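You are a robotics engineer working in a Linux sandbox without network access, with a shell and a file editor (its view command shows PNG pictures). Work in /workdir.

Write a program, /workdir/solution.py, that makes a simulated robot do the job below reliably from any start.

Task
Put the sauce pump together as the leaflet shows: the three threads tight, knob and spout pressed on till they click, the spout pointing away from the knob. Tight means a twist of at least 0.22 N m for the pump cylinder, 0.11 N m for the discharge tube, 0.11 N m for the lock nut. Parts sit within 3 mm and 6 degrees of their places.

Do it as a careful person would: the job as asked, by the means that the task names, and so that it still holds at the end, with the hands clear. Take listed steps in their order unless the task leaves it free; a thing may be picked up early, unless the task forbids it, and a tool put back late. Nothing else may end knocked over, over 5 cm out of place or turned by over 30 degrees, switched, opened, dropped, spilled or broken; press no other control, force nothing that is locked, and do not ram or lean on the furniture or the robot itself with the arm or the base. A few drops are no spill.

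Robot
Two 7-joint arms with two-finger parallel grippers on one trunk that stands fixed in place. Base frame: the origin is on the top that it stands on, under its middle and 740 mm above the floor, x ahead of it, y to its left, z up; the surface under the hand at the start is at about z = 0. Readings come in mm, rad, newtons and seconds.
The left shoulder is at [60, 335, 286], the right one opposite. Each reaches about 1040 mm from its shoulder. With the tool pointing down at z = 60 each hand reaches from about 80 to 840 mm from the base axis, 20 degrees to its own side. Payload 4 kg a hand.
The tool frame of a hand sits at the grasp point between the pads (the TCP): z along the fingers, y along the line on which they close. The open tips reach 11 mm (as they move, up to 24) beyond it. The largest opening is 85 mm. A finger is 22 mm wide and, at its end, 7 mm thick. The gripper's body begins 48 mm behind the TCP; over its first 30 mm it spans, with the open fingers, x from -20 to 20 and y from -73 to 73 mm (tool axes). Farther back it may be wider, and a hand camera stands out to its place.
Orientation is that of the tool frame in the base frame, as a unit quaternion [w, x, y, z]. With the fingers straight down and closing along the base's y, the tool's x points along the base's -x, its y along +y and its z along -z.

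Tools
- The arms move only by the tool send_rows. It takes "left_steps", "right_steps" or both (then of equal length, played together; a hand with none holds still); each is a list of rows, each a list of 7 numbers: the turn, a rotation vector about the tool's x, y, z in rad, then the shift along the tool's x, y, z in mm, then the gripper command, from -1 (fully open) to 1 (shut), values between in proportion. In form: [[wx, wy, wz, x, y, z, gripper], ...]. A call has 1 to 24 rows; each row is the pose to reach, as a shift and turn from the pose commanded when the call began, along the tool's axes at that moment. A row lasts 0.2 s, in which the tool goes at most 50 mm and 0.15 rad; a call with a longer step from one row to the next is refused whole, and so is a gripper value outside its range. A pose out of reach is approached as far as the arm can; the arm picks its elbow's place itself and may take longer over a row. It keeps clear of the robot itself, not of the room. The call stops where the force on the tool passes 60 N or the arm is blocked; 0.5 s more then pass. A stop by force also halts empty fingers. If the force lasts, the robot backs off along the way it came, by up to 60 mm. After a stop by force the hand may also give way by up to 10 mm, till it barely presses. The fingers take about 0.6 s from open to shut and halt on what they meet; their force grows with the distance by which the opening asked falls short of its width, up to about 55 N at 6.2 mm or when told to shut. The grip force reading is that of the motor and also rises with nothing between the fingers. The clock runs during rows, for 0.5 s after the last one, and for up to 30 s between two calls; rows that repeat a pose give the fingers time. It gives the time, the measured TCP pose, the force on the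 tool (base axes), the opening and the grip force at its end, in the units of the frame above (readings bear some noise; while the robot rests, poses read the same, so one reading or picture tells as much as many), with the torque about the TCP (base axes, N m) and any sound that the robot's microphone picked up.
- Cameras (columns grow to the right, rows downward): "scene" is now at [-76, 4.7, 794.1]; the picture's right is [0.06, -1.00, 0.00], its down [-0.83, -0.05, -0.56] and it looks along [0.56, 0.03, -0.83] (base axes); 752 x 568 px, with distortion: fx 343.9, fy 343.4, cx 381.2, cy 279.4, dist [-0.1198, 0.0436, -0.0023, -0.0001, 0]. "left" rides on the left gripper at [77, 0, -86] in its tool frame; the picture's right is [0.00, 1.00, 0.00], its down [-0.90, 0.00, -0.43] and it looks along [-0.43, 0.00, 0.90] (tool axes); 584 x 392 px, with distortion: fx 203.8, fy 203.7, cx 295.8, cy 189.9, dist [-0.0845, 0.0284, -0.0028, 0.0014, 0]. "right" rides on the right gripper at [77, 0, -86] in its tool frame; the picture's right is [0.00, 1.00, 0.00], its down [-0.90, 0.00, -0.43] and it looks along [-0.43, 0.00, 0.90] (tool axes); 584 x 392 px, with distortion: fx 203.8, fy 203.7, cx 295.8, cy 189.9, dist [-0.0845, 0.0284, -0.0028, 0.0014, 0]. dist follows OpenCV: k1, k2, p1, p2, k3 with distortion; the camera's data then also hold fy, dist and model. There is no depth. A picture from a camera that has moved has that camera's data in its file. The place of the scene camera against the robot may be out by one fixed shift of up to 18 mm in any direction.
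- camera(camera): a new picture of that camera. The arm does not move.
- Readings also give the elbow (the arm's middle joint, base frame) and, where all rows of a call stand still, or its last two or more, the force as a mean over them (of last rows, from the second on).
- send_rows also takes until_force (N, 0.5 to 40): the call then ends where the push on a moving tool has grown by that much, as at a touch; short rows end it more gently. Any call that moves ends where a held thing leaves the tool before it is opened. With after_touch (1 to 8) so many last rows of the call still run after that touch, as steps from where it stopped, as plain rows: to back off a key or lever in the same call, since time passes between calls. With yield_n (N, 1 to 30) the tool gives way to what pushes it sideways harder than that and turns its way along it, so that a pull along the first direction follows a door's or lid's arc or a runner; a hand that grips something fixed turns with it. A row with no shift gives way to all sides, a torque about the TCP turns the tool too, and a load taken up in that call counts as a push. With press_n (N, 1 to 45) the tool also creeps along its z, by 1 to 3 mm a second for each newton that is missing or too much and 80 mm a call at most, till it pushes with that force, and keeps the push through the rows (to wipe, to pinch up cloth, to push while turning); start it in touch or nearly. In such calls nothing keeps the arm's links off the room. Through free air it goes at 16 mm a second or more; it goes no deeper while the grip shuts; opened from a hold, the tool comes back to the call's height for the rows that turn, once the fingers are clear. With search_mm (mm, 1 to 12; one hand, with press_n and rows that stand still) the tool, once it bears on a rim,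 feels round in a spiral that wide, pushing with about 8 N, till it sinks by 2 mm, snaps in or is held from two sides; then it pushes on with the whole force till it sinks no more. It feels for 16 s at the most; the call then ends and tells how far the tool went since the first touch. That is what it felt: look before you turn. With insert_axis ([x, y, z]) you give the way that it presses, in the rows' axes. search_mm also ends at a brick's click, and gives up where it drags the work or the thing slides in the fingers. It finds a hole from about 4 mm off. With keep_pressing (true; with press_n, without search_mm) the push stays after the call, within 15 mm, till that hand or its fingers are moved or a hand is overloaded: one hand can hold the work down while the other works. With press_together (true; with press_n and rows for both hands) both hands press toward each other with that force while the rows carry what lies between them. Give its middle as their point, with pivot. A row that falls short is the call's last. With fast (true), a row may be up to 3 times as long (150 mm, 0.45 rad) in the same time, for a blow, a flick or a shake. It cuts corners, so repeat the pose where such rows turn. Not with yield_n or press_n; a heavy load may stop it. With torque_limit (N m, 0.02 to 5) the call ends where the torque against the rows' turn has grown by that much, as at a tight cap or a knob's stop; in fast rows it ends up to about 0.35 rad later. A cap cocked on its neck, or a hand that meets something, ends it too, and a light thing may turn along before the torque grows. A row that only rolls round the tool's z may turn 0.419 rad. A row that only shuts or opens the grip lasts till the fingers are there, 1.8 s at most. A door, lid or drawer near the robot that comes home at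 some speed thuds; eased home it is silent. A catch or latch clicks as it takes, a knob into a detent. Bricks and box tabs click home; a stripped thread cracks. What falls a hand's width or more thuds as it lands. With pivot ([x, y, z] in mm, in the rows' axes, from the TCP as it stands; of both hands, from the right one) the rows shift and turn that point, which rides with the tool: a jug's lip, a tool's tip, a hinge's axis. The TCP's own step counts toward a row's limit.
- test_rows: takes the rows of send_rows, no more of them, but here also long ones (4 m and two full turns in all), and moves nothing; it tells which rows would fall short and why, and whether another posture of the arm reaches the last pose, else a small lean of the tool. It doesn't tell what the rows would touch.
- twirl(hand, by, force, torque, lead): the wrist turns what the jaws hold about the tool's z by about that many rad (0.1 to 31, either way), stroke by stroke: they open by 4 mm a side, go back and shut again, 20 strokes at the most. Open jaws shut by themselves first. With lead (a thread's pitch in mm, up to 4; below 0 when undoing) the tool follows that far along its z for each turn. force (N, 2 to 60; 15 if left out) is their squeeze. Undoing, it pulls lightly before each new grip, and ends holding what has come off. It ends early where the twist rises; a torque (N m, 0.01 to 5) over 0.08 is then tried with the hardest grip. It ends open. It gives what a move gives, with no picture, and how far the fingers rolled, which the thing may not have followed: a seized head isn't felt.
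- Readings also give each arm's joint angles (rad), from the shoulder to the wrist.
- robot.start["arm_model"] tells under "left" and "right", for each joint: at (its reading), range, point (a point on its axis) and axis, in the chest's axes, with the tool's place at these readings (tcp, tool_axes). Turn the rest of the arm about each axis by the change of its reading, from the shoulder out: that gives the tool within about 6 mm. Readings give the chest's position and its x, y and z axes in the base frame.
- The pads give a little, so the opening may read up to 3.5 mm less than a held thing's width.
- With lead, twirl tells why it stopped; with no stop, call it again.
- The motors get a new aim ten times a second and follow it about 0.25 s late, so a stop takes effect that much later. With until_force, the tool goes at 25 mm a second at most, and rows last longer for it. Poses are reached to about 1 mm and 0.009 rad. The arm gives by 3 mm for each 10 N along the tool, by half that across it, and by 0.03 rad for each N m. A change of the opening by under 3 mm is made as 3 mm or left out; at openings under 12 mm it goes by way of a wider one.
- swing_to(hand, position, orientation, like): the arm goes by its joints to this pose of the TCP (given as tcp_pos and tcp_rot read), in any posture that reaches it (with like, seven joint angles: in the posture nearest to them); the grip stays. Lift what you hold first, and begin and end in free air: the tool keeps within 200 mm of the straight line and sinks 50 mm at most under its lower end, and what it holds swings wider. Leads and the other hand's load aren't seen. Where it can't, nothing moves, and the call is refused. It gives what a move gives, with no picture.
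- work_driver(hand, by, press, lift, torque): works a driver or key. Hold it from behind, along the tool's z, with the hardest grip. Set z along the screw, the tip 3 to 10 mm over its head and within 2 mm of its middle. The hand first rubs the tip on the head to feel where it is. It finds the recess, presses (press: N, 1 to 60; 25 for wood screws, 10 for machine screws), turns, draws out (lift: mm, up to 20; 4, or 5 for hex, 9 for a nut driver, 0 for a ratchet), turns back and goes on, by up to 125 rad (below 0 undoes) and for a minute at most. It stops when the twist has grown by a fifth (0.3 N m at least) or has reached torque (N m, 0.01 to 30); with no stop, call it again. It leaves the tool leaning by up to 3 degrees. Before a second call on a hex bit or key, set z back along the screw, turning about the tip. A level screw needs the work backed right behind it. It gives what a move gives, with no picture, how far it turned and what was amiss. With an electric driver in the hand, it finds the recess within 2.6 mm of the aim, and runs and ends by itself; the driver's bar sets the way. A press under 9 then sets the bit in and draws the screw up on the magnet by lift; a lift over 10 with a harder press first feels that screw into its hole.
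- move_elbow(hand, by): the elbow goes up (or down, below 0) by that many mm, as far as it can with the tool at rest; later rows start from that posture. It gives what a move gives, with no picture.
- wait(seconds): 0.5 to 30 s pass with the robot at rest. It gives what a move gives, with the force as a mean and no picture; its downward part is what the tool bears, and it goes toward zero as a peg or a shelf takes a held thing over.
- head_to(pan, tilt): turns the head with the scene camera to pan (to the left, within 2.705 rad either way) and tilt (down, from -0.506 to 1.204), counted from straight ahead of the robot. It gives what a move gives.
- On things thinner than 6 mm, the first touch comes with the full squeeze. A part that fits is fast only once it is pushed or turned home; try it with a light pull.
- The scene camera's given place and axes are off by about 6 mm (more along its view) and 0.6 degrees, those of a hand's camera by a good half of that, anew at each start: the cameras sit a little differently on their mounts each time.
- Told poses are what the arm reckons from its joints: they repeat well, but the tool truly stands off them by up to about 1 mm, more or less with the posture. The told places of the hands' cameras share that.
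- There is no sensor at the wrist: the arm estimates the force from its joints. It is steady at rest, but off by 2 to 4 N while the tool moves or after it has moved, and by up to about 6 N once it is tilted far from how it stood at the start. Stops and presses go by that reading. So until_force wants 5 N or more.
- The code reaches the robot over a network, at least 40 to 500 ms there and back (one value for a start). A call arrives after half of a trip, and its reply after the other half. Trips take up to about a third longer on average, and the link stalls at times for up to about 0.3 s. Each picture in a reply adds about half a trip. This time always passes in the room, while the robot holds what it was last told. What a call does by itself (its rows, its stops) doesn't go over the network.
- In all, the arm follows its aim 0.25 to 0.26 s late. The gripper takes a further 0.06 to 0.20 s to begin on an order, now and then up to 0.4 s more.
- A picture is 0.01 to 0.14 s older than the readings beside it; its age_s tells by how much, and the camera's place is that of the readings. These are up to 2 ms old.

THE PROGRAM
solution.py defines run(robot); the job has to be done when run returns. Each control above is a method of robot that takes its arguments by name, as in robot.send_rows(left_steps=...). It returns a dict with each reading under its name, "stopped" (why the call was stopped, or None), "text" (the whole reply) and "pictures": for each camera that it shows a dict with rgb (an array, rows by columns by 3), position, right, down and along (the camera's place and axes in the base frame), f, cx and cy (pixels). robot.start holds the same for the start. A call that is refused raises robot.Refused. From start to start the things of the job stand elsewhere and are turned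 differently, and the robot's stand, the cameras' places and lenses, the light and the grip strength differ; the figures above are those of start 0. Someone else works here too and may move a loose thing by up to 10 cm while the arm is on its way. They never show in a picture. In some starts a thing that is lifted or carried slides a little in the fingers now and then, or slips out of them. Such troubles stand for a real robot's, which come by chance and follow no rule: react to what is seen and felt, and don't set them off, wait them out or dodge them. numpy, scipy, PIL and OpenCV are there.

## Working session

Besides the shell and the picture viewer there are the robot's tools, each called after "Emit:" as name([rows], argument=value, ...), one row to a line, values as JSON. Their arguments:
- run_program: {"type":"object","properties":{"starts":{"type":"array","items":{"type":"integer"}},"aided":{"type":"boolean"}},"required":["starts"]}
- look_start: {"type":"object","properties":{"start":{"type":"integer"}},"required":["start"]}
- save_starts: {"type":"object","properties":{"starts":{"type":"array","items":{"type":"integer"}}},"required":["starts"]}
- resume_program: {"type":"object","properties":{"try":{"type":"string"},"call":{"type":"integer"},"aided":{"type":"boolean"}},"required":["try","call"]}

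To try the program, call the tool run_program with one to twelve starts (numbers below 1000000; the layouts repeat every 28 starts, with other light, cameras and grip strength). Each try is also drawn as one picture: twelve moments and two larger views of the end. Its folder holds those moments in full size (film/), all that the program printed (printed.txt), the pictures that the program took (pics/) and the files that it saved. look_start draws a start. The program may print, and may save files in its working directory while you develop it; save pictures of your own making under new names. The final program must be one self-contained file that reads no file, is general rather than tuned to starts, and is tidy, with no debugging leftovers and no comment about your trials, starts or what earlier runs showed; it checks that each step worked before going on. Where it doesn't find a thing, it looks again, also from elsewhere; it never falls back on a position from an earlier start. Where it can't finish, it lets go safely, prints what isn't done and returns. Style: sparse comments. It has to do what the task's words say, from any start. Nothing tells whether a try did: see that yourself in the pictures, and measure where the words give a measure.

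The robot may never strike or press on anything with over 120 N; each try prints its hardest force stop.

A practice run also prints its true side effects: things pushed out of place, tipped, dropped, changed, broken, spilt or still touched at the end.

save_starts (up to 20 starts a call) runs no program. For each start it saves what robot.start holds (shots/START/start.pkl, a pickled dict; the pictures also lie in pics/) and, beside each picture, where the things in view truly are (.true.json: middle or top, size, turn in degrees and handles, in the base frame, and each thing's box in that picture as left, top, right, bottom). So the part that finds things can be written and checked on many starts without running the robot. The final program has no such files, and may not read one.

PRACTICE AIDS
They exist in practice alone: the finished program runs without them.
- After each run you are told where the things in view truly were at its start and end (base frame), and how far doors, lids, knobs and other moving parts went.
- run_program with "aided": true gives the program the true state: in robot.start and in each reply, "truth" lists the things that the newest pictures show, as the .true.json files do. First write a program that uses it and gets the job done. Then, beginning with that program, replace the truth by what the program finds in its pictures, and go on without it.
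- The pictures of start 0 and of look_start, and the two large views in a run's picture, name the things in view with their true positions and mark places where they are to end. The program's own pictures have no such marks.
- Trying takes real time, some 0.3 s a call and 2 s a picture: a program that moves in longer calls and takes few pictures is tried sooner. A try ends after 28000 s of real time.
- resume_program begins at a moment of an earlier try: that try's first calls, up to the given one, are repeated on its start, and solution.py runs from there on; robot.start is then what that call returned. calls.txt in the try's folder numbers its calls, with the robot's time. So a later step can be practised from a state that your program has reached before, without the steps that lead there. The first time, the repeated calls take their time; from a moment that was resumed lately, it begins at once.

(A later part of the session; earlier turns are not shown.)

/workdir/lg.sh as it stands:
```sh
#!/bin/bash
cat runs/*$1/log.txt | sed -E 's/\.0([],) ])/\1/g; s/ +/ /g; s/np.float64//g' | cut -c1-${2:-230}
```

```bash
cd /workdir && cat exp/dev.py exp/x1.py; cat off.py mk.py; ./lg.sh 048_start12 200 | head -150
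```

```text
import pickle,time,os,glob,json,traceback,functools,sys
np.set_printoptions(suppress=True,precision=2,linewidth=200)
LOG=open('log.txt','a',buffering=1)
CALLS=[0]; THUMBS=[]; BENCH=[None]
_p=print
def log(*a): _p(f"[{BENCH[0].state['clock']:.0f}s c{CALLS[0]}]",*a,file=LOG)
class Spy:
    def __init__(s,r): s.r=r; s.start=r.start; s.Refused=r.Refused
    def __getattr__(s,n):
        f=getattr(s.r,n)
        def g(**k):
            CALLS[0]+=1
            try: r=f(**k)
            except s.Refused as e: log('REFUSED',n,e); raise
            if n!='camera':
                extra=[l for l in r['text'].splitlines() if not re.match(r'(clock|left_|right_|chest|head|left joints|right joints)',l) and l.strip()]
                extra=[l for l in extra if 'as was asked' not in l and 'amount asked' not in l]
                if extra or n not in('send_rows','move_elbow'): log('  >',n,{a:b for a,b in k.items() if 'steps' not in a and a not in('position','orientation','like')},' | '.join(extra).replace('the commanded pose','').replace(' is now the measured one','')[:300].split('now lies')[0])
            return r
        return g
def thumb(view,items,c,text,half=45,solids=()):
    x,y=np.clip(np.int32(view.project(np.array(c,float))),0,[583,391]); x0,y0=x-half,y-half; sc=240/(2*half)
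    im=cv2.copyMakeBorder(view.rgb[...,::-1],300,300,300,300,0)[y0+300:y0+300+2*half,x0+300:x0+300+2*half]
    im=cv2.resize(im,(240,240),interpolation=cv2.INTER_CUBIC)
    for k,(shape,T) in enumerate(items):
        p,_,_=shape.edges(apply(inverse(T),view.eye)); p=apply(T,p)
        for uv in view.project(p[view.sees(p,solids)]) if len(p) else ():
            cv2.circle(im,tuple(np.int32(((uv-(x0,y0)+.5)*sc-.5)*8)),7,((0,255,0),(255,0,255),(255,255,0))[k%3],-1,cv2.LINE_AA,3)
    text=f'{len(THUMBS)} {text}'
    cv2.putText(im,text,(2,13),0,.45,(0,0,0),3); cv2.putText(im,text,(2,13),0,.45,(255,255,255),1)
    os.makedirs('th',exist_ok=True); cv2.imwrite(f'th/{len(THUMBS):03d}.jpg',im); THUMBS.append(text); return len(THUMBS)-1
def half_for(view,part,T): return int(np.clip(1.15*part.size*204/norm(view.eye-apply(T,part.middle))+12,35,150))
def inB(T,p=(0,0,0)): return apply(inverse(BENCH[0].board)@T,p).round(1)
def tilt(T): return round(float(np.degrees(np.arccos(np.clip(T[2,2],-1,1)))),1)
def after(cls,name):
    def deco(h):
        f=getattr(cls,name)
        @functools.wraps(f)
        def g(s,*a,**k):
            t=time.process_time()
            try: r=f(s,*a,**k)
            except (Trouble,Dropped) as e: log('  !',name,e); raise
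            h(s,r,time.process_time()-t,*a,**k); return r
        setattr(cls,name,g)
    return deco
@after(Bench,'search')
def _(s,r,t,views,*a): log(f'search {t:.1f}s',len(views),'views; missing',[p.name for p in s.loose() if p.T is None])
@after(Bench,'get_bearings')
def _(s,r,t):
    log(f'bearings {t:.1f}s',s.board[:3,3],[(a.correction[:3,3]) for a in s.arms.values()])
    log('  ',' | '.join(f'{p.name} {inB(p.T,p.middle).round().astype(int)} t{tilt(p.T):.0f}' for p in s.parts.values() if p.T is not None))
@after(Bench,'recheck')
def _(s,r,t,*a):
    if r: log('GONE',[apply(inverse(s.board),c).round() for c in r],[p.name for p in s.loose() if p.T is None])
@after(Handler,'next_move')
def _(s,r,t,part,seat):
    (arm,way,T,end),final=r; G=T@way[0]; E=end@way[0]
    log(f'plan {part.name} {t:.1f}s',arm.name,'final' if final else f'to {inB(end)} t{tilt(end)}','w',way[1],'pitch',round(180-tilt(way[0])),'tool tilt',round(180-tilt(G)),'->',round(180-tilt(E)),'from',inB(T,part.middle),'t',tilt(T))
@after(Handler,'examine')
def _(s,r,t,part,views):
    k=[thumb(v,[(part.shape,part.T)],part.centre,part.name,half_for(v,part,part.T)) for v in views]
    log(f'examine {part.name} {t:.1f}s',r,inB(part.T,part.middle),'t',tilt(part.T),'like %.2f'%settle_on(part,part.T,views,s.things(part),1.,s.board)[1],'th',k)
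@after(Handler,'take')
def _(s,r,t,arm,part,way):
    if r: log('taken',part.name,'width %.1f/%.1f now %.1f'%(arm.gripped,way[1],arm.width),'grip',s.state[arm.name+'_gripper_force'])
_mh=Handler.measure_held
def mh(s,arm,views,*a):
    h=arm.held; r=_mh(s,arm,views,*a); p=arm.part; v=views[-1].in_hand()
    k=thumb(v,[(p.shape,arm.held)],apply(arm.held,p.middle),'held '+p.name,half_for(v,p,arm.held))
    log('held',p.name,'%.2f'%r,'d',apply(arm.held,p.middle)-apply(h,p.middle),np.degrees(rotvec(arm.held[:3,:3]@h[:3,:3].T)).round(1),'end',arm.held[:3,3],'th',k); return r
Handler.measure_held=mh
import types
_m=sys.modules['solmod']=types.ModuleType('solmod')
for _c in (Arm,Part,Ball,Seal,Plate,Spout,Solid,Shape,Kinematics,View): _c.__module__='solmod'; setattr(_m,_c.__name__,_c)
def save(s,tag):
    d={k:v for k,v in s.__dict__.items() if k!='robot'}; r=s.robot; d['state']={k:v for k,v in s.state.items() if k!='pictures'}
    for a in s.arms.values(): a.robot=a.rig=None
    pickle.dump((d,CALLS[0],s.state['clock']),open(f'ck_{CALLS[0]}.pkl','wb'))
    for a in s.arms.values(): a.robot,a.rig=r,s
    log('=== checkpoint',tag)
VIEWS=[]
_pic=Arm.picture
def pic(arm):
    v=_pic(arm); os.makedirs('vw',exist_ok=True); d={k:x for k,x in v.__dict__.items() if k not in('arm','rgb')}; d['png']=cv2.imencode('.png',v.rgb)[1]; d['hand']=arm.name
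    pickle.dump(d,open(f'vw/{CALLS[0]}.pkl','wb')); return v
Arm.picture=pic
def begin(robot,cls):
    r=Spy(robot)
    if 'arm_model' in robot.start and robot.start['clock']==0:
        s=BENCH[0]=cls(r); return s,True
    st=os.getcwd().split('start')[-1]; C=[]
    for f in sorted(glob.glob(f'/workdir/runs/*_start{st}/ck_*.pkl'))[::-1][:60]:
        try: d,c,clock=pickle.load(open(f,'rb'))
        except Exception: continue
        C.append((abs(clock-robot.start['clock'])+sum(norm(np.subtract(d['state'][h+'_tcp_pos'],robot.start[h+'_tcp_pos'])) for h in HANDS),f))
    d,c,clock=pickle.load(open(min(C)[1],'rb')); print('checkpoint',min(C))
    s=BENCH[0]=cls.__new__(cls); s.__dict__.update(d); s.robot=r; s.state=robot.start; CALLS[0]=c
    for a in s.arms.values(): a.robot,a.rig=r,s; a.touched=False; a.kin.low[3]=0.2
    if isinstance(getattr(s,'last',None),str): s.last=s.arms[s.last]
    for p in kit():
        q=s.parts[p.name]; q.__class__=p.__class__; q.__dict__.update({k:v for k,v in p.__dict__.items() if k not in('T','seat')})
    return s,False
def truth(s,cam,*names):
    T=s.robot.camera(camera=cam).get('truth') or []
    return [(t['name'][-8:],apply(inverse(s.board),t['centre']).round(1).tolist(),t['yaw'],t['tilt'],t['foot_top_z']) for t in T if t['name'] in names]
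TW=[]
_send=Arm.send
def send(arm,goals,**o):
    r=_send(arm,goals,**o)
    if 'press_n' in o and len(goals)==1: TW.append(round(float(arm.reading('torque')[2]),2))
    elif 'press_n' in o: log('   stroke',len(goals),'z %.1f'%arm.T[2,3],'F',arm.force.round(),'M %.2f'%arm.reading('torque')[2],'w',arm.width,'STOP' if r else '')
    return r
Arm.send=send
TN={'white ball':'large valve ball','blue ball':'small valve ball','seal':'cylinder seal','cylinder':'pump cylinder','first collar':'gauging collar','second collar':'gauging collar','spring':'return spring','washer':'spring washer','knob':'pump knob','spout':'pump spout'}
AIDED=[False]
def tr(s,arm,*parts): return truth(s,arm.name,*[TN.get(n,n) for n in parts]) if AIDED[0] else ''
def st(s,arm,tag='',*more):
    log(tag,'tcp',inB(arm.T),'yaw %.1f t%.1f'%(np.degrees(np.arctan2(arm.T[1,0],arm.T[0,0])),180-tilt(arm.T)),'F',arm.force,'w',arm.width,*more)
@after(Assembler,'sight_pump')
def _(s,r,t,V):
    shape=s.pump(); top=apply(s.body.T,(0,0,max(q.seat[2,3]+q.height for q in s.mounted())*.7)); s.V=V
    log(f'pump {t:.1f}s sup {s.support:.2f} moved {r:.1f}',inB(s.body.T)[:2],np.degrees(rotvec((inverse(s.board)@s.body.T)[:3,:3]))[2].round(1),[thumb(v,[(shape,s.body.T)],top,'pump',90) for v in V])
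@after(Assembler,'sight_mouth')
def _(s,r,t,v,u,mouth):
    near=s.pump().around(np.array([u,0,mouth]),30.); log('mouth off (tool)',v.tool[:3,:3].T@r,[thumb(v,[(near,shifted(s.body.T,r))],apply(s.body.T,(u,0,mouth)),'mouth',40)])
@after(Assembler,'probe')
def _(s,r,t,arm,entry,depth):
    x=''
    if AIDED[0]:
        L=s.robot.camera(camera=arm.name).get('truth') or []; T={t['name']:t for t in L}; p=arm.part; n=TN.get(p.name,p.name)
        me=min([t for t in L if t['name']==n],key=lambda t:norm(np.array(t['centre'])-arm.T[:3,3]),default=None); end=apply(inverse(s.body.T),(arm.T@arm.held)[:3,3])
        tg='discharge tube' if p.name in('lock nut','spout') else 'plunger' if end[2]>112 and p.name!='plunger' else 'pump cylinder' if p.name=='plunger' else 'pump body'
        if me and tg in T:
            c=np.array(T[tg]['centre'],float)
            if tg=='pump body': c+=heading(np.radians(T[tg]['yaw']))*(BIG_PORT if end[0]<0 else SMALL_PORT)
            if p.name=='bridge plate': c+=s.body.T[:3,0]*24
            if p.name=='spout': c+=s.body.T[:3,0]*28.3
            lev=axes_from(UP,np.cross(entry[:3,1],UP)); e=lev.T@(np.array(me['centre'])-c); x=f"ERR {e[0]:.1f} {e[1]:.1f} tilt {me['tilt']} z {me['foot_top_z']} tgtilt {T[tg]['tilt']}"
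    log(f'   probe {arm.part.name} sunk {r:.1f}/{depth:.1f} end',apply(inverse(s.body.T),(arm.T@arm.held)[:3,3]).round(1),'F',arm.force.round(),x)
@after(Assembler,'holds_fast')
def _(s,r,t,arm): log('   fast',r)
@after(Assembler,'push')
def _(s,r,t,arm,lowest,limit): log('   push',*PU,'lowest %.1f'%lowest,'w',arm.width,'CLICK' if s.clicked() else 'no click',tr(s,arm,'knob','spout','pump body')); PU.clear()
PU=[]
_mv=Arm.move
def mv(arm,*g,**o):
    r=_mv(arm,*g,**o)
    if o.get('shift')==1.0: PU.append('%.1f:%.0f'%(arm.T[2,3],arm.force[2]))
    return r
Arm.move=mv
@after(Assembler,'insert')
def _(s,r,t,arm,*a): pass
@after(Assembler,'tighten')
def _(s,r,t,arm,n,enough): log('   tighten',r,'need %.2f'%enough,*TW,tr(s,arm,arm.part.name,'pump body','bridge plate')); TW.clear()
_ins=Assembler.inspect
def ins(s,part):
    like,T=_ins(s,part); D=inverse(s.body.T@part.seat)@T
    log(f'inspect {part.name} like {like:.2f} d',D[:3,3].round(1),'rot',np.degrees(rotvec(D[:3,:3])).round(1),[thumb(v,[(part.shape,T)],apply(T,part.middle),'is '+part.name,half_for(v,part,T)) for v in s.V]); return like,T
Assembler.inspect=ins
@after(Assembler,'carry_out')
def _(s,r,t,name,*a):
    log(tr(s,s.last,name,'pump body',*(['bridge plate','plunger'] if name in('lock nut','guide bush','spout') else []))); s.V=None; save(s,name)
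_print=print
def print(*a,**k):
    _print(*a,**k)
    if not k and BENCH[0]: log('PRINT',*a)
def run(robot):
    s,fresh=begin(robot,Assembler); P=s.parts; AIDED[0]='truth' in s.robot.camera(camera='left')
    try:
        if fresh: s.get_bearings(); save(s,'bearings')
        for name,*step in s.steps():
            if P[name].seat is None: s.carry_out(name,*step)
        print('DONE')
    except Exception: log(traceback.format_exc()); print(traceback.format_exc()[-200:])
    if s.fixtures: s.stand_clear()
"""offline access to checkpoints and saved views"""
import lib,sys,pickle,glob
from dv import *
sys.modules['solmod']=lib
np.set_printoptions(suppress=True,precision=2,linewidth=200)
def ck(run,c,cls=None):
    d,_,_=pickle.load(open(glob.glob(f'runs/*{run}/ck_{c}.pkl')[-1],'rb')); cls=cls or getattr(lib,'Assembler',Handler)
    s=cls.__new__(cls); s.__dict__.update(d)
    for a in s.arms.values(): a.rig=s
    for p in kit(): s.parts[p.name].__dict__.update({k:v for k,v in p.__dict__.items() if k not in('T','seat')})
    return s
def vw(s,run,c):
    d=pickle.load(open(glob.glob(f'runs/*{run}/vw/{c}.pkl')[-1],'rb')); v=View.__new__(View); v.__dict__.update(d); v.rgb=cv2.imdecode(d['png'],1); v.arm=s.arms[d['hand']]; v.hand=[b.moved(inverse(v.tool)) for b in v.blinds[:12]]; return v
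import mock,sys
from multiprocessing import Pool
for r in Pool(2).imap(mock.go,[int(a) for a in sys.argv[1:] if a[0]!='-']): print(r,flush=True)
[68s c35] search 11.0s 10 views; missing []
[110s c46] bearings 15.7s [484.69 -79.65 0.28] [array([-0.13, -5.06, -4.52]), array([-2.47, 3.32, -4.22])]
[110s c46] body [ 0 0 25] t0 | white ball [ 54 -53 22] t0 | blue ball [ -9 -55 19] t0 | seal [-130 -105 22] t0 | cylinder [-104 31 33] t90 | discharge tube [264 91 24] t83 | plunger [-207 -153 96] t0 
[110s c46] === checkpoint bearings
[110s c46] plan white ball 1.6s left final w 16 pitch 0 tool tilt 0 -> 0 from [ 54.2 -52.7 21.9] t 0.0
[120s c51] examine white ball 0.2s True [ 54.3 -52.7 20. ] t 0 like 1.09 th [0, 1]
[126s c55] taken white ball width 16.3/16 now 16.3 grip 20.0
[132s c59] pump 0.2s sup 0.52 moved 0.2 [ 0.2 -0.1] 0.1 [2, 3]
[132s c59] held white ball 0.67 d [-0.61 0.13 -0.03] [0. 0. 0.] end [-1. 0.13 30.59] th 4
[132s c59] mouth off (tool) [-0.18 -0.06 0. ] [5]
[139s c67] probe white ball sunk 2.0/1 end [-23.9 -0.2 36. ] F [-0. 1. 1.] ERR -1.8 -0.7 tilt 1 z [36, 53] tgtilt 0
[148s c73] pump 0.2s sup 0.53 moved 0.4 [ 0.4 -0.5] 0 [6, 7]
[148s c73] inspect white ball like 1.00 d [-0.1 -0.3 1.8] rot [-0. 0. -0.] [8, 9]
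[148s c74] [('lve ball', [-23.8, 0.7, 33.7], -143, 55, [20, 48]), ('ump body', [-0.5, 1.4, 24.7], 135, 0, [12, 38])]
[148s c74] === checkpoint white ball
[148s c74] plan blue ball 1.2s left final w 13 pitch 0 tool tilt 0 -> 0 from [ -8.9 -55.1 19. ] t 0.0
[157s c79] examine blue ball 0.3s True [ -8.9 -54.8 18.5] t 0 like 0.91 th [10, 11]
[165s c85] taken blue ball width 12.8/13 now 12.8 grip 18.5
[172s c89] pump 0.2s sup 0.52 moved 1.1 [-0.7 -0.4] -0.1 [12, 13]
[172s c89] held blue ball 0.68 d [-0.77 0.14 -0.02] [0. 0. 0.] end [-1.07 0.1 29.69] th 14
[172s c89] mouth off (tool) [-0.05 -0.11 -0. ] [15]
[176s c93] probe blue ball sunk 2.7/1 end [38. -0.1 35.3] F [-0. 1. 1.] ERR -1.4 0.4 tilt 1 z [36, 49] tgtilt 0
[185s c99] pump 0.2s sup 0.53 moved 0.7 [-0.4 0.1] -0.2 [16, 17]
[185s c99] inspect blue ball like 0.75 d [ 0.6 -0.4 10.3] rot [-0. 0. -0.] [18, 19]
[185s c100] [('lve ball', [37, 2.2, 32.7], -96, 8, [25, 40]), ('ump body', [-0.5, 1.4, 24.7], 135, 0, [12, 38])]
[185s c100] === checkpoint blue ball
[185s c100] plan seal 0.4s right final w 45 pitch 0 tool tilt 0 -> 0 from [-130.2 -105. 22.4] t 0.4
[202s c107] examine seal 0.3s True [-130. -104.6 22.5] t 0 like 1.08 th [20, 21]
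[210s c113] taken seal width 43.2/45 now 43.2 grip 0.6
[217s c117] pump 0.2s sup 0.48 moved 1.4 [0.4 1.3] 0.3 [22, 23]
[217s c117] held seal 0.47 d [0.26 0.11 0.03] [-0.1 -0.5 -0. ] end [ 0.56 0.11 18.45] th 24
[217s c117] mouth off (tool) [-0.02 -0.2 -0. ] [25]
[225s c126] probe seal sunk 6.2/5 end [-24. 0.2 31.8] F [-1. -0. -0.] ERR -0 0 tilt 6 z [28, 39] tgtilt 0
[234s c132] pump 0.9s sup 0.42 moved 1.1 [-0.8 1.3] -0 [26, 27]
[234s c132] inspect seal like 1.03 d [ 0.2 -0.4 -0.3] rot [0.2 0.3 0. ] [28, 29]
[234s c133] [('der seal', [-24.5, 1.4, 28.7], 150, 0, [26, 31]), ('ump body', [-0.5, 1.4, 24.7], 135, 0, [12, 38])]
[234s c133] === checkpoint seal
[234s c133] plan cylinder 1.1s right to [-132. -18. 12.] t0 w 40.6 pitch 45 tool tilt 45 -> 45 from [-104.5 31.2 32.7] t 89.8
[242s c138] examine cylinder 0.8s True [-102.8 34.1 32.3] t 89.6 like 0.80 th [30, 31]
[252s c144] taken cylinder width 40.4/40.6 now 40.4 grip 24.5
[255s c146] held cylinder 0.61 d [1.26 0.12 1.22] [-0. -0.1 0. ] end [49.78 0.05 61.49] th 32
[260s c150] plan cylinder 0.2s right final w 40.6 pitch 0 tool tilt 0 -> 0 from [-132. -18. 54.3] t 0.0
[268s c155] examine cylinder 0.9s True [-131. -18. 54.3] t 0 like 0.73 th [33, 34]
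[276s c161] taken cylinder width 40.4/40.6 now 40.4 grip 24.0
[283s c165] pump 0.2s sup 0.50 moved 0.7 [-0.1 1.1] -0.6 [35, 36]
[283s c165] held cylinder 0.57 d [ 0.24 -0.01 -0.21] [ 0.5 -0.7 0. ] end [ 0.35 -0.36 80.21] th 37
[283s c165] mouth off (tool) [ 0.27 -1.2 -0. ] [38]
[291s c173] probe cylinder sunk 0.6/2 end [-25. -0.5 37.4] F [-0. -1. -0.] ERR -0 1 tilt 0 z [37, 122] tgtilt 0
[293s c174] stroke 3 z 116 F [-2. -1. 9.] M 0.00 w 39.6 
[297s c178] fast True
[312s c187] stroke 13 z 115.2 F [-7. -6. 12.] M 0.10 w 39.6 
[331s c195] stroke 13 z 113 F [-5. -4. 16.] M 0.00 w 39.6 
[349s c203] stroke 13 z 111.7 F [-6. -4. 14.] M 0.05 w 39.6 
[364s c212] stroke 13 z 111.9 F [-4. -1. 14.] M 0.03 w 39.6 
[380s c221] stroke 13 z 110.3 F [-2. -2. 12.] M 0.01 w 39.6 
[396s c229] stroke 10 z 109.1 F [-4. -1. 15.] M -0.06 w 39.6 
[408s c246] tighten True need 0.25 0.14 0.15 -0.07 -0.03 0.09 -0.02 0.01 -0.08 -0.01 0.01 0.06 0.07 0.05 0.39 0.35 0.56 [('ge plate', [204.8, -134, 23.7], 135, 0, [21, 26]), ('cylinder', [-25.9, -1.4,
[420s c254] pump 1.0s sup 0.37 moved 3.4 [-1. -2.2] -1.1 [39, 40]
[420s c254] inspect cylinder like 1.06 d [ 0.5 -0.4 0.6] rot [-0. -0.1 -0. ] [41, 42]
[420s c255] [('cylinder', [-25.2, -2.1, 72.7], -108, 0, [31, 116]), ('ump body', [-1.2, -2.1, 24.7], 134, 0, [12, 38])]
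[420s c255] === checkpoint cylinder
[420s c255] plan discharge tube 1.4s right to [-132. -18. 12.] t0 w 23.4 pitch 45 tool tilt 38 -> 45 from [264.4 91.4 23.6] t 82.8
[434s c261] examine discharge tube 0.2s True [265.8 91.5 23.3] t 83.2 like 0.90 th [43, 44]
[440s c265] taken discharge tube width 23.6/23.4 now 23.6 grip 27.6
[440s c266] > send_rows {} heard: thud | stopped in row 9 (right hand): the held thing left the tool; 
[442s c266] PRINT discharge tube: the discharge tube slipped from the fingers
[458s c277] search 1.8s 3 views; missing []
[458s c277] plan discharge tube 1.3s right to [-132. -18. 12.] t0 w 11.4 pitch 60 tool tilt 22 -> 60 from [90.5 98.5 23.1] t 82.0
[468s c282] GONE [array([129., 90., 28.])] ['knob']
[468s c282] search 1.5s 2 views; missing ['knob']
[468s c282] examine discharge tube 1.7s False [90.7 98.8 23.3] t 83.2 like 0.99 th [45, 46]
[468s c282] plan discharge tube 1.5s right to [-132. -18. 12.] t0 w 23.4 pitch 60 tool tilt 23 -> 60 from [90.7 98.8 23.3] t 83.2
[479s c287] examine discharge tube 0.8s True [91.4 98.9 23.8] t 82.5 like 0.74 th [47, 48]
[487s c293] taken discharge tube width 23.6/23.4 now 23.6 grip 27.4
[492s c295] held discharge tube 0.43 d [-0.04 0.17 -0.11] [0.1 0.4 0.2] end [-71.23 -0.1 57.82] th 49
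[496s c299] plan discharge tube 0.3s right final w 23.4 pitch 0 tool tilt 0 -> 0 from [-132. -18. 79.5] t 0.0
[504s c304] examine discharge tube 0.3s True [-129.3 -18. 79.5] t 0 like 0.87 th [50, 51]
[512s c310] taken discharge tube width 23.6/23.4 now 23.6 grip 27.1
[512s c311] > send_rows {} stopped in row 4 (right hand): the held thing left the tool; 
[514s c311] ! insert the discharge tube slipped from the fingers
[514s c311] PRINT discharge tube: the discharge tube slipped from the fingers
[523s c320] search 2.4s 3 views; missing []
[523s c320] plan discharge tube 0.3s right final w 23.4 pitch 0 tool tilt 0 -> 0 from [-130.2 -20.1 80. ] t 0.1
[533s c325] examine discharge tube 0.3s True [-128.9 -20.7 79.5] t 0 like 0.85 th [52, 53]
[541s c331] taken discharge tube width 23.6/23.4 now 23.6 grip 27.9
[547s c335] pump 0.3s sup 0.59 moved 1 [-1.3 -1.3] -1.1 [54, 55]
[547s c335] held discharge tube 0.48 d [-0.45 0.17 -0.07] [-0.3 -0.2 0. ] end [ 0.34 0.73 98.94] th 56
[547s c335] mouth off (tool) [ 0.11 0.24 -0. ] [57]
[556s c344] probe discharge tube sunk 5.7/7 end [39. 0.3 32.3] F [-4. 0. 2.] ERR -0.2 0.1 tilt 0 z [32, 167] tgtilt 0
[560s c345] stroke 9 z 130.3 F [-3. -3. 12.] M 0.03 w 23.6 
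[565s c349] fast True
[572s c350] stroke 15 z 129 F [-6. -2. 14.] M 0.10 w 23.6 
[589s c359] stroke 13 z 128.7 F [-7. -2. 11.] M 0.12 w 23.6 
[603s c367] stroke 13 z 127.1 F [-5. -2. 13.] M 0.05 w 24 
[618s c375] stroke 13 z 126.7 F [-6. -2. 13.] M 0.10 w 24 
[633s c384] stroke 13 z 125.4 F [-1. 1. 14.] M 0.19 w 24 
[644s c393] stroke 3 z 125.4 F [-5. -0. 13.] M 0.08 w 24 
[657s c411] tighten True need 0.21 0.27 0.24 0.18 0.33 0.27 0.25 0.34 0.25 0.33 0.22 0.24 0.26 0.11 0.27 0.33 0.45 0.4 [('ge plate', [204.1, -134.7, 23.7], 135, 0, [21, 26]), ('rge tube', [35.6, -4.9,
[670s c419] pump 0.2s sup 0.52 moved 2.4 [-1.4 -3.7] -2 [58, 59]
[670s c419] inspect discharge tube like 1.31 d [ 0.3 -0.6 1.1] rot [-0.1 0.1 -0. ] [60, 61]
[670s c420] [('rge tube', [35.6, -4.9, 93.7], 8, 0, [26, 161]), ('ump body', [-2.6, -3.5, 24.7], 133, 0, [12, 38])]
[670s c420] === checkpoint discharge tube
[670s c420] plan plunger 2.9s right to [-132. -18. 12.] t0 w 7.8 pitch 15 tool tilt 15 -> 15 from [-206.6 -153.2 95.9] t 0.1
[680s c425] examine plunger 0.2s False [-206.6 -154.2 100.8] t 0.2 like 1.39 th [62, 63]
[680s c425] plan plunger 3.1s right to [-132. -18. 12.] t0 w 7.8 pitch 15 tool tilt 15 -> 15 from [-206.6 -154.2 100.8] t 0.2
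[689s c430] examine plunger 0.2s True [-205.5 -153.4 101. ] t 0.3 like 1.46 th [64, 65]
[697s c436] taken plunger width 7.9/7.8 now 7.9 grip 34.7
[699s c438] held plunger 0.64 d [-0.05 0.13 -0.01] [-0.3 0.7 -0.1] end [-39.29 0.74 159.31] th 66
[704s c442] plan plunger 0.2s right final w 7.8 pitch 0 tool tilt 0 -> 0 from [-132. -18. 96.2] t 0.0
[712s c447] examine plunger 0.3s True [-129.8 -17.8 96.2] t 0 like 1.41 th [67, 68]
[720s c452] ! take the plunger slipped from the fingers
[720s c452] PRINT plunger: the plunger slipped from the fingers
[732s c461] search 1.4s 3 views; missing []
[732s c461] plan plunger 0.2s right final w 7.8 pitch 0 tool tilt 0 -> 0 from [-131.3 -14.8 96.4] t 0.3
[742s c466] examine plunger 0.3s True [-130. -14.6 96.2] t 0 like 1.41 th [69, 70]
[750s c472] taken plunger width 7.9/7.8 now 7.9 grip 35.4
[757s c476] pump 0.3s sup 0.57 moved 0.1 [-1.4 -3.7] -1.9 [71, 72]
[757s c476] held plunger 0.58 d [-1. -0.01 -0.07] [ 0.1 0.4 -0. ] end [ -0.18 0.28 164.35] th 73
[757s c476] mouth off (tool) [-0.19 -0.45 0. ] [74]
[769s c485] probe plunger sunk 66.2/66 end [-23.8 0.3 49.8] F [0. 0. 2.] ERR -0.7 -0.7 tilt 0 z [50, 219] tgtilt 0
[778s c491] pump 0.3s sup 0.57 moved 0.7 [-1.6 -4.3] -1.9 [75, 76]
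[778s c491] inspect plunger like 1.26 d [ 0.3 -0.6 -0.3] rot [-0.8 -0.1 -0. ] [77, 78]
[778s c492] [('plunger', [-25.9, -2.8, 133.7], 123, 0, [50, 218]), ('ump body', [-2.6, -3.5, 24.7], 133, 0, [12, 38])]
[778s c492] === checkpoint plunger
[778s c492] plan bridge plate 0.2s right final w 56 pitch 0 tool tilt 0 -> 0 from [ 205.3 -135.1 23.4] t 0.5
[786s c497] examine bridge plate 0.5s True [ 205.4 -134.9 23.5] t 0 like 0.80 th [79, 80]
[795s c503] taken bridge plate width 55.9/56 now 55.9 grip 20.9
[802s c507] pump 0.4s sup 0.53 moved 0.5 [-1.2 -4.1] -1.5 [81, 82]
[802s c507] held bridge plate 0.65 d [ 0.9 0.22 -0.16] [ 0.1 -0.3 0.3] end [21.78 0.22 15.37] th 83
[802s c507] mouth off (tool) [-0.26 0.65 0. ] [84]
[814s c516] probe bridge plate sunk 50.7/48.5 end [ 0. 0.5 167.8] F [ 0. -1. -0.] ERR 0.8 -0 tilt 0 z [167, 173] tgtilt 0
[823s c524] probe bridge plate sunk 44.6/45 end [ 0.2 0.1 116.3] F [-1. 0. 4.] ERR 0.8 -0 tilt 0 z [116, 121] tgtilt 0
[833s c530] pump 1.7s sup 0.20 moved 1.1 [-1.9 -3.3] -1.5 [85, 86]
[833s c530] inspect bridge plate like 1.04 d [ 1. -0.9 0.3] rot [-0.3 0.1 0.4] [87, 88]
[833s c531] [('ge plate', [-1.2, -3.5, 118.7], 134, 0, [116, 121]), ('ump body', [-2.6, -3.5, 24.7], 133, 0, [12, 38])]
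[833s c531] === checkpoint bridge plate
[833s c531] plan lock nut 0.4s right final w 27.2 pitch 0 tool tilt 1 -> 0 from [ 75. -163.1 17.7] t 1.0
[843s c536] examine lock nut 0.5s True [ 74.8 -162.8 18. ] t 0 like 0.83 th [89, 90]
[849s c540] taken lock nut width 27.1/27.2 now 27.1 grip 24.1
[857s c544] pump 0.4s sup 0.51 moved 1.7 [-0.5 -4.2] -1.1 [91, 92]
[857s c544] held lock nut 0.58 d [ 0.13 -0. 0.04] [-0.1 -0.7 -0. ] end [-0.14 -0.03 26.45] th 93
[857s c544] mouth off (tool) [0.25 0.32 0. ] [94]
[868s c553] probe lock nut sunk 31.4/32 end [ 37.5 0.2 129.6] F [-1. -1. 2.] ERR 0 0 tilt 0 z [130, 142] tgtilt 0
[870s c554] stroke 5 z 154.7 F [-2. -1. 13.] M 0.13 w 26.8 
[874s c558] fast True
[886s c566] stroke 9 z 154.7 F [-3. -6. 14.] M 0.10 w 27.6 
[898s c575] stroke 9 z 155 F [-4. -4. 15.] M 0.11 w 27.6 
[911s c584] stroke 9 z 153.7 F [-2. -3. 14.] M 0.06 w 26.8 
[923s c593] stroke 8 z 152 F [-4. -2. 15.] M 0.03 w 26.8 
[937s c602] stroke 9 z 152.8 F [-1. -2. 15.] M 0.10 w 26.8 
```

```bash
cd /workdir && for s in 12 19 21 22 23; do echo "== $s"; ./lg.sh 048_start$s 420 | grep -E "push|tighten True" | sed -E "s/\('ge plate.*//" | cut -c1-330; done
```

```text
== 12
[408s c246] tighten True need 0.25 0.14 0.15 -0.07 -0.03 0.09 -0.02 0.01 -0.08 -0.01 0.01 0.06 0.07 0.05 0.39 0.35 0.56 [
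[657s c411] tighten True need 0.21 0.27 0.24 0.18 0.33 0.27 0.25 0.34 0.25 0.33 0.22 0.24 0.26 0.11 0.27 0.33 0.45 0.4 [
[1126s c741] tighten True need 0.20 0.07 0.12 0.03 -0.03 0.08 0.06 0.12 0.11 0.1 0.01 0.1 0.2 0.06 0.03 0.2 0.18 0.31 0.29 0.6 [
[1731s c1132] push 250.1:2 249.5:4 249.3:7 249.1:10 247.9:12 lowest 244.7 w 37.2 CLICK [('ump knob', [-26.6, -2.1, 223.7], 74, 1, [208, 240]), ('mp spout', [-20.4, 80.6, 20.7], 9, 100, [5, 36]), ('ump body', [-1.9, -5.6, 24.7], 132, 0, [12, 38])]
[1843s c1190] push 173.4:1 171.9:2 171.1:4 169.9:5 169.5:8 169.4:11 169.3:14 168.5:16 lowest 162.5 w 22.1 CLICK [('ump knob', [-26.6, -5, 223.7], 74, 0, [209, 240]), ('mp spout', [63.2, -9.8, 170.7], 130, 0, [145, 196]), ('ump body', [-1.9, -5.6, 24.7], 132, 0, [12, 38])]
== 19
[442s c233] tighten True need 0.21 0.05 -0.01 -0.03 0.19 -0.07 -0.06 0 0.1 0.28 0.53 0.56 [
[676s c372] tighten True need 0.13 0.02 0.09 0.14 0.12 0.13 0.06 0.16 0.12 0.23 0.14 0.21 0.11 0.14 0.14 0.25 0.22 0.21 0.33 0.26 0.2 0.31 [
[1188s c674] tighten True need 0.03 -0.05 -0.11 -0.06 0.04 -0.03 -0.05 -0.12 -0.15 0.09 0.12 0.16 0.36 [
[2134s c1119] push 246.7:2 246.7:5 246.6:9 246.5:12 246.3:13 245.5:16 lowest 242.5 w 37.1 CLICK [('ump knob', [-30, -1.5, 223.8], 96, 0, [208, 240]), ('mp spout', [177.1, 75.7, 17.8], 43, 91, [7, 30]), ('ump body', [-5.3, -2.2, 24.8], 131, 0, [12, 38])]
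[2304s c1242] push 170.8:5 169.0:5 166.8:4 165.7:6 165.5:10 165.4:14 165.3:16 165.2:20 165.1:23 164.1:26 lowest 159.5 w 22 CLICK [('ump knob', [-30, -1.5, 223.8], 96, 0, [209, 240]), ('mp spout', [59.8, -7.8, 170.8], 131, 0, [145, 196]), ('ump body', [-6, -2.9, 24.8], 131, 0, [12, 38])]
== 21
[438s c255] tighten True need 0.30 0.1 0.13 0.15 0.11 0.12 0.12 0.08 0.02 0.04 0.1 0.13 0.14 0.12 0.16 0.18 0.18 0.25 0.24 0.34 0.44 0.44 0.44 0.36 0.38 0.14 0.12 0.61 0.85 [
[634s c388] tighten True need 0.16 0.14 0.18 0.16 0.15 0.16 0.18 0.24 0.23 0.36 0.34 0.26 0.18 0.18 0.24 0.34 0.35 [
[1084s c717] tighten True need 0.14 0.05 -0.1 -0.05 -0.16 -0.04 0.22 0.19 0.12 0.35 0.43 [
[1987s c1359] push 244.7:-0 244.6:5 244.4:8 244.4:10 244.3:13 244.2:16 244.1:19 243.9:22 242.7:23 240.6:24 lowest 240.3 w 37.2 CLICK [('ump knob', [-25, -1.1, 224.5], -35, 0, [209, 240]), ('mp spout', [3.3, -177.9, 18.5], -60, 90, [7, 29]), ('ump body', [-1.7, -1.8, 25.5], 133, 0, [12, 38])]
[2054s c1404] push 171.0:-1 169.6:-1 167.7:1 167.3:4 166.9:9 166.8:13 166.7:16 166.6:18 166.5:22 165.3:25 lowest 159.5 w 21.9 CLICK [('ump knob', [-25.7, -1.8, 224.5], -35, 0, [209, 240]), ('mp spout', [63.4, -3.2, 171.5], 135, 0, [145, 196]), ('ump body', [-1.7, -1.8, 25.5], 133, 0, [12, 38])]
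== 22
[512s c271] tighten True need 0.24 0.06 -0.04 0 0 0.05 0.07 0.18 0.37 0.58 [
[701s c383] tighten True need 0.20 0.26 0.26 0.29 0.29 0.13 0.2 0.18 0.4 0.51 [
[1153s c671] tighten True need 0.14 0.09 0.12 0.08 0.19 0.07 0.03 -0.02 0.15 0.14 0.13 0.16 0.24 0.38 0.45 [
[1506s c890] push 246.3:1 246.2:5 246.2:8 246.1:11 246.1:15 246.1:16 246.0:21 246.0:22 245.9:26 245.8:29 lowest 242.3 w 38 no click [('ump knob', [-25.7, -4.7, 224.8], -48, 0, [210, 241]), ('mp spout', [291.2, 91, 12.8], -55, 105, [-9, 35]), ('ump body', [-1, -5.4, 24.8], 133, 0, [12, 38])]
[1540s c916] push 264.4:9 264.3:12 264.3:16 264.5:16 264.3:21 264.2:22 264.2:26 264.2:29 264.3:32 263.3:34 lowest 260 w 0 CLICK [('ump knob', [-25, -4, 223.8], -48, 0, [208, 240]), ('mp spout', [291.2, 91, 12.8], -55, 105, [-9, 35]), ('ump body', [-1, -5.4, 24.8], 133, 0, [12, 38])]
[1714s c1000] push 175.0:3 173.7:4 171.9:4 170.4:6 169.4:8 169.3:11 169.3:15 169.2:19 169.1:22 168.2:24 lowest 163.4 w 22.1 CLICK [('ump knob', [-25.7, -4.7, 223.8], -48, 0, [209, 240]), ('mp spout', [64.8, -9.1, 169.8], 132, 0, [145, 196]), ('ump body', [-1, -5.4, 24.8], 133, 0, [12, 38])]
== 23
[512s c243] tighten True need 0.31 0.11 0.11 0.13 0.06 0.02 0.07 0.09 0.09 0.11 0.13 0.14 0.27 0.55 0.67 [
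[735s c360] tighten True need 0.16 0.14 0.18 0.19 0.2 0.18 0.22 0.19 0.29 0.4 0.44 [
[1332s c693] tighten True need 0.18 0.1 0.11 0.03 -0.01 -0.01 0.1 0.11 0.13 0.16 0.12 0.14 0.09 0.1 0.01 0.05 0.1 0.11 0.11 0.18 0.21 0.3 0.27 0.15 0.12 0.26 0.28 0.35 0.42 [
[1825s c976] push 247.5:4 247.3:7 247.2:10 247.2:13 247.1:16 247.1:19 247.0:21 246.7:23 246.6:25 246.5:28 lowest 242.9 w 38 no click [('ump knob', [-24.1, -6.9, 224.9], 87, 0, [210, 241]), ('mp spout', [229.7, 3.7, 20.9], -122, 102, [5, 38]), ('ump body', [-0.8, -6.2, 24.9], 133, 0, [12, 38])]
[1865s c999] push 264.5:10 264.5:13 264.4:15 264.4:17 264.3:20 264.3:22 264.0:25 263.8:28 263.1:29 lowest 259.9 w 0 CLICK [('ump knob', [-25.5, -5.5, 223.9], 87, 0, [208, 240]), ('mp spout', [229.7, 3.7, 20.9], -122, 102, [5, 38]), ('ump body', [-0.8, -6.2, 24.9], 133, 0, [12, 38])]
[2176s c1138] push 170.4:2 168.4:2 166.0:2 165.5:2 165.3:7 165.2:10 165.1:16 165.0:18 164.8:22 164.6:25 163.6:27 lowest 159.1 w 22 CLICK [('ump knob', [-19.9, 17.1, 223.9], 76, 0, [209, 240]), ('mp spout', [66.4, -6.9, 170.9], 119, 0, [145, 196]), ('ump body', [3.5, 10.8, 24.9], 119, 0, [12, 38])]
```

```bash
cd /workdir && for p in "white ball" "blue ball" seal cylinder "discharge tube" plunger "bridge plate" "lock nut" "guide bush" "first collar" "second collar" spring washer knob spout; do echo -n "$p: "; for s in 12 13 14 15 16 17 18 19 20 21 22 23; do ./lg.sh 048_start$s | grep "inspect $p like" | sed -E 's/.*like ([0-9.]+) d \[ ?[-0-9.]+ [-0-9.]+ ([-0-9.]+).*/\1(\2)/' | tr '\n' ' '; done; echo; done; for s in 12 13 14 15 16 17 18 19 20 21 22 23; do echo -n "$s probes: "; ./lg.sh 048_start$s | grep " probe " | sed -E 's/.*probe (.*) sunk.*/\1/' | uniq -c | awk '$1>1{printf "%s %s %s; ",$1,$2,$3}'; echo; done
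```

```text
white ball: 1.00(1.8) 0.83(3.3) 0.82(3.6) 0.87(4.) 0.94(1.3) 0.33(5.8) 0.95(1.2) 0.80(3.7) 0.91(3.) 0.90(2.1) 0.87(3.6) 1.01(2.5) 0.96(1.6) 
blue ball: 0.75(10.3) 0.80(10.) 0.69(10.9) 0.79(10.) 0.78(9.3) 0.96(3.9) 0.78(9.6) 0.73(8.5) 0.84(9.2) 0.81(3.9) 0.80(10.5) 0.87(3.8) 
seal: 1.03(-0.3) 1.19(-2.3) 1.20(-1.9) 1.14(-1.4) 1.10(-0.9) 1.19(-1.1) 1.14(-1.4) 1.10(-1.3) 1.01(-1.2) 0.97(-0.7) 1.11(-0.8) 1.12(-1.6) 
cylinder: 1.06(0.6) 0.95(-1.3) 1.04(-0.) 1.04(-0.4) 0.96(-0.3) 1.04(-0.1) 0.93(-0.9) 1.08(-0.5) 1.08(0.6) 0.99(0.3) 1.11(0.7) 0.97(-0.1) 
discharge tube: 1.31(1.1) 1.36(-0.3) 1.34(-1.5) 1.32(-1.3) 1.30(-0.1) 1.23(-0.8) 1.20(-1.9) 1.39(-1.2) 1.40(1.4) 1.23(-0.2) 1.52(0.1) 1.33(-0.4) 
plunger: 1.26(-0.3) 1.33(-0.8) 1.34(-1.8) 1.44(-1.2) 1.47(-1.2) 1.22(-1.1) 1.20(-1.1) 1.38(-1.3) 1.48(-0.2) 1.14(-1.3) 1.51(-0.2) 1.36(-1.7) 
bridge plate: 1.04(0.3) 1.14(0.5) 1.14(-0.3) 1.06(0.1) 1.05(0.) 1.09(-0.) 1.05(-0.1) 1.17(0.4) 1.15(1.1) 0.95(-0.) 1.21(0.6) 1.02(-0.3) 
lock nut: 0.66(4.2) 0.90(-0.6) 0.85(1.3) 0.92(-0.) 0.92(-0.4) 0.89(-0.7) 0.90(1.5) 0.62(0.8) 1.01(0.5) 0.86(0.6) 
guide bush: 0.91(5.7) 1.07(0.3) 0.99(-0.3) 0.99(0.6) 1.02(-0.4) 0.98(-0.) 0.92(0.1) 0.75(0.5) 1.11(0.3) 0.89(0.2) 
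first collar: 0.68(7.2) 0.94(0.3) 0.89(0.7) 0.84(0.6) 0.92(-0.1) 0.78(0.7) 0.82(0.) 0.57(1.9) 0.86(-1.) 0.86(0.2) 
second collar: 0.53(5.2) 0.71(0.6) 0.70(-0.4) 0.70(-0.2) 0.66(-0.1) 0.72(-0.6) 0.61(0.1) 0.45(1.4) 0.76(0.3) 0.66(0.5) 
spring: 0.61(5.3) 0.67(-0.7) 0.56(-1.3) 0.55(-0.2) 0.43(0.6) 0.54(-1.1) 0.66(0.4) 0.43(0.3) 0.70(-0.3) 0.60(-0.8) 
washer: 0.99(-0.5) 1.01(0.3) 0.93(-1.3) 1.06(-0.9) 0.91(-0.6) 0.93(-1.9) 1.10(-0.4) 0.96(-0.7) 
knob: 0.91(1.8) 0.97(1.9) 0.96(1.) 1.01(-0.6) 0.99(-0.1) 0.94(0.3) 0.76(0.5) 1.06(2.) 1.09(1.1) 1.02(1.2) 1.01(-0.3) 
spout: 0.97(0.4) 1.03(1.) 0.83(0.9) 0.90(2.2) 0.95(2.1) 
12 probes: 2 bridge plate; 9 guide bush; 4 washer ; 3 knob ; 
13 probes: 2 bridge plate; 4 lock nut; 2 guide bush; 
14 probes: 2 bridge plate; 2 guide bush; 
15 probes: 2 bridge plate; 2 lock nut; 2 guide bush; 
16 probes: 2 bridge plate; 
17 probes: 5 discharge tube; 2 bridge plate; 3 guide bush; 2 first collar; 
18 probes: 2 bridge plate; 4 lock nut; 5 guide bush; 
19 probes: 2 discharge tube; 2 bridge plate; 2 guide bush; 10 spout ; 
20 probes: 2 bridge plate; 
21 probes: 2 plunger ; 2 bridge plate; 4 lock nut; 21 guide bush; 4 second collar; 2 washer ; 11 knob ; 
22 probes: 2 bridge plate; 2 guide bush; 2 spout ; 
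23 probes: 2 bridge plate; 4 lock nut; 10 guide bush; 5 spout ; 
```

```bash
cd /workdir && for s in 13 14 15 22; do echo "== $s"; ./lg.sh 048_start$s 250 | sed -n '/checkpoint knob/,$p' | head -14 | cut -c1-250;  ./lg.sh 048_start$s 1200 | grep -o "spout \[.*" | head -1; done
```

```text
== 13
[1606s c980] === checkpoint knob
[1606s c980] plan spout 0.3s left final w 21.6 pitch 50 tool tilt 42 -> 50 from [122.6 74.1 19.5] t 92.4
[1625s c986] examine spout 0.1s False [122.9 76.8 16.4] t 78.9 like 0.89 th [159, 160]
[1625s c986] ! next_move no hand can take the spout
[1625s c986] PRINT spout: no hand can take the spout
[1649s c993] search 1.4s 3 views; missing []
[1649s c993] ! next_move no hand can take the spout
[1649s c993] PRINT spout: no hand can take the spout
[1672s c1000] search 1.4s 3 views; missing []
[1672s c1000] ! next_move no hand can take the spout
[1672s c1000] PRINT spout: no hand can take the spout
[1694s c1007] search 1.4s 3 views; missing []
[1694s c1007] ! next_move no hand can take the spout
[1694s c1007] PRINT spout: no hand can take the spout
spout [123 74 20] t92
== 14
[1533s c948] === checkpoint knob
[1533s c948] plan spout 13.3s left to [164. -6.2 26.8] t102 w 11.8 pitch 102 tool tilt 28 -> 0 from [ 7. 89.6 23.2] t 101.4
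[1562s c954] examine spout 0.1s False [ 7.2 86.8 18. ] t 88.8 like 1.03 th [156, 157]
[1562s c954] ! next_move no hand can take the spout
[1562s c954] PRINT spout: no hand can take the spout
[1597s c963] search 1.4s 3 views; missing []
[1597s c963] ! next_move no hand can take the spout
[1597s c963] PRINT spout: no hand can take the spout
[1623s c970] search 1.6s 3 views; missing []
[1623s c970] ! next_move no hand can take the spout
[1623s c970] PRINT spout: no hand can take the spout
[1648s c977] search 1.5s 3 views; missing []
[1648s c977] ! next_move no hand can take the spout
[1648s c977] PRINT spout: no hand can take the spout
spout [ 7 90 23] t101
== 15
[1434s c908] === checkpoint knob
[1434s c908] plan spout 13.3s right to [-168.6 -21. 26.8] t102 w 21.6 pitch 90 tool tilt 1 -> 12 from [202.8 76.7 18.5] t 89.0
[1457s c913] examine spout 0.7s False [201.3 74.5 21.2] t 93.6 like 0.69 th [149, 150]
[1457s c913] plan spout 13.1s right to [-168.6 -21. 26.8] t102 w 21.6 pitch 80 tool tilt 15 -> 22 from [201.3 74.5 21.2] t 93.6
[1478s c918] examine spout 0.1s False [203.1 75.1 17.5] t 86.8 like 0.99 th [151, 152]
[1478s c918] ! next_move no hand can take the spout
[1478s c918] PRINT spout: no hand can take the spout
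[1505s c926] search 1.4s 3 views; missing []
[1505s c926] ! next_move no hand can take the spout
[1505s c926] PRINT spout: no hand can take the spout
[1525s c933] search 1.3s 3 views; missing []
[1525s c933] ! next_move no hand can take the spout
[1525s c933] PRINT spout: no hand can take the spout
[1545s c940] search 1.1s 3 views; missing []
spout [203 77 18] t89
== 22
[1551s c924] === checkpoint knob
[1551s c924] ! next_move no hand can take the spout
[1551s c924] PRINT spout: no hand can take the spout
[1582s c931] > swing_to {'hand': 'left'} 
[1588s c935] search 1.3s 3 views; missing []
[1588s c935] plan spout 14.3s right to [-168.6 -21. 26.8] t102 w 21.6 pitch 90 tool tilt 14 -> 12 from [291.4 90.2 13.1] t 102.2
[1620s c941] examine spout 0.1s True [290.7 90.6 13.2] t 105.3 like 1.06 th [158, 159]
[1629s c947] taken spout width 22.1/21.6 now 22.1 grip 42.5
[1636s c950] held spout 0.65 d [-0.13 -0.1 0.01] [-0.1 0.3 0.1] end [ 9.84 -0.05 18.48] th 160
[1642s c954] plan spout 0.3s left final w 21.6 pitch 50 tool tilt 52 -> 50 from [-132. -18. 21.7] t 102.0
[1661s c961] examine spout 0.1s True [-132.6 -16.6 21.5] t 100.6 like 1.02 th [161, 162]
[1670s c966] taken spout width 22.1/21.6 now 22.1 grip 37.6
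[1680s c971] pump 2.3s sup 0.45 moved 1.3 [-1.5 -4.2] -2.6 [163, 164]
[1680s c971] held spout 0.58 d [-0.44 -0.43 -0.22] [-0.2 -0.3 0.2] end [ 7.2 -0.32 27.2 ] th 165
spout [292 91 13] t105
```

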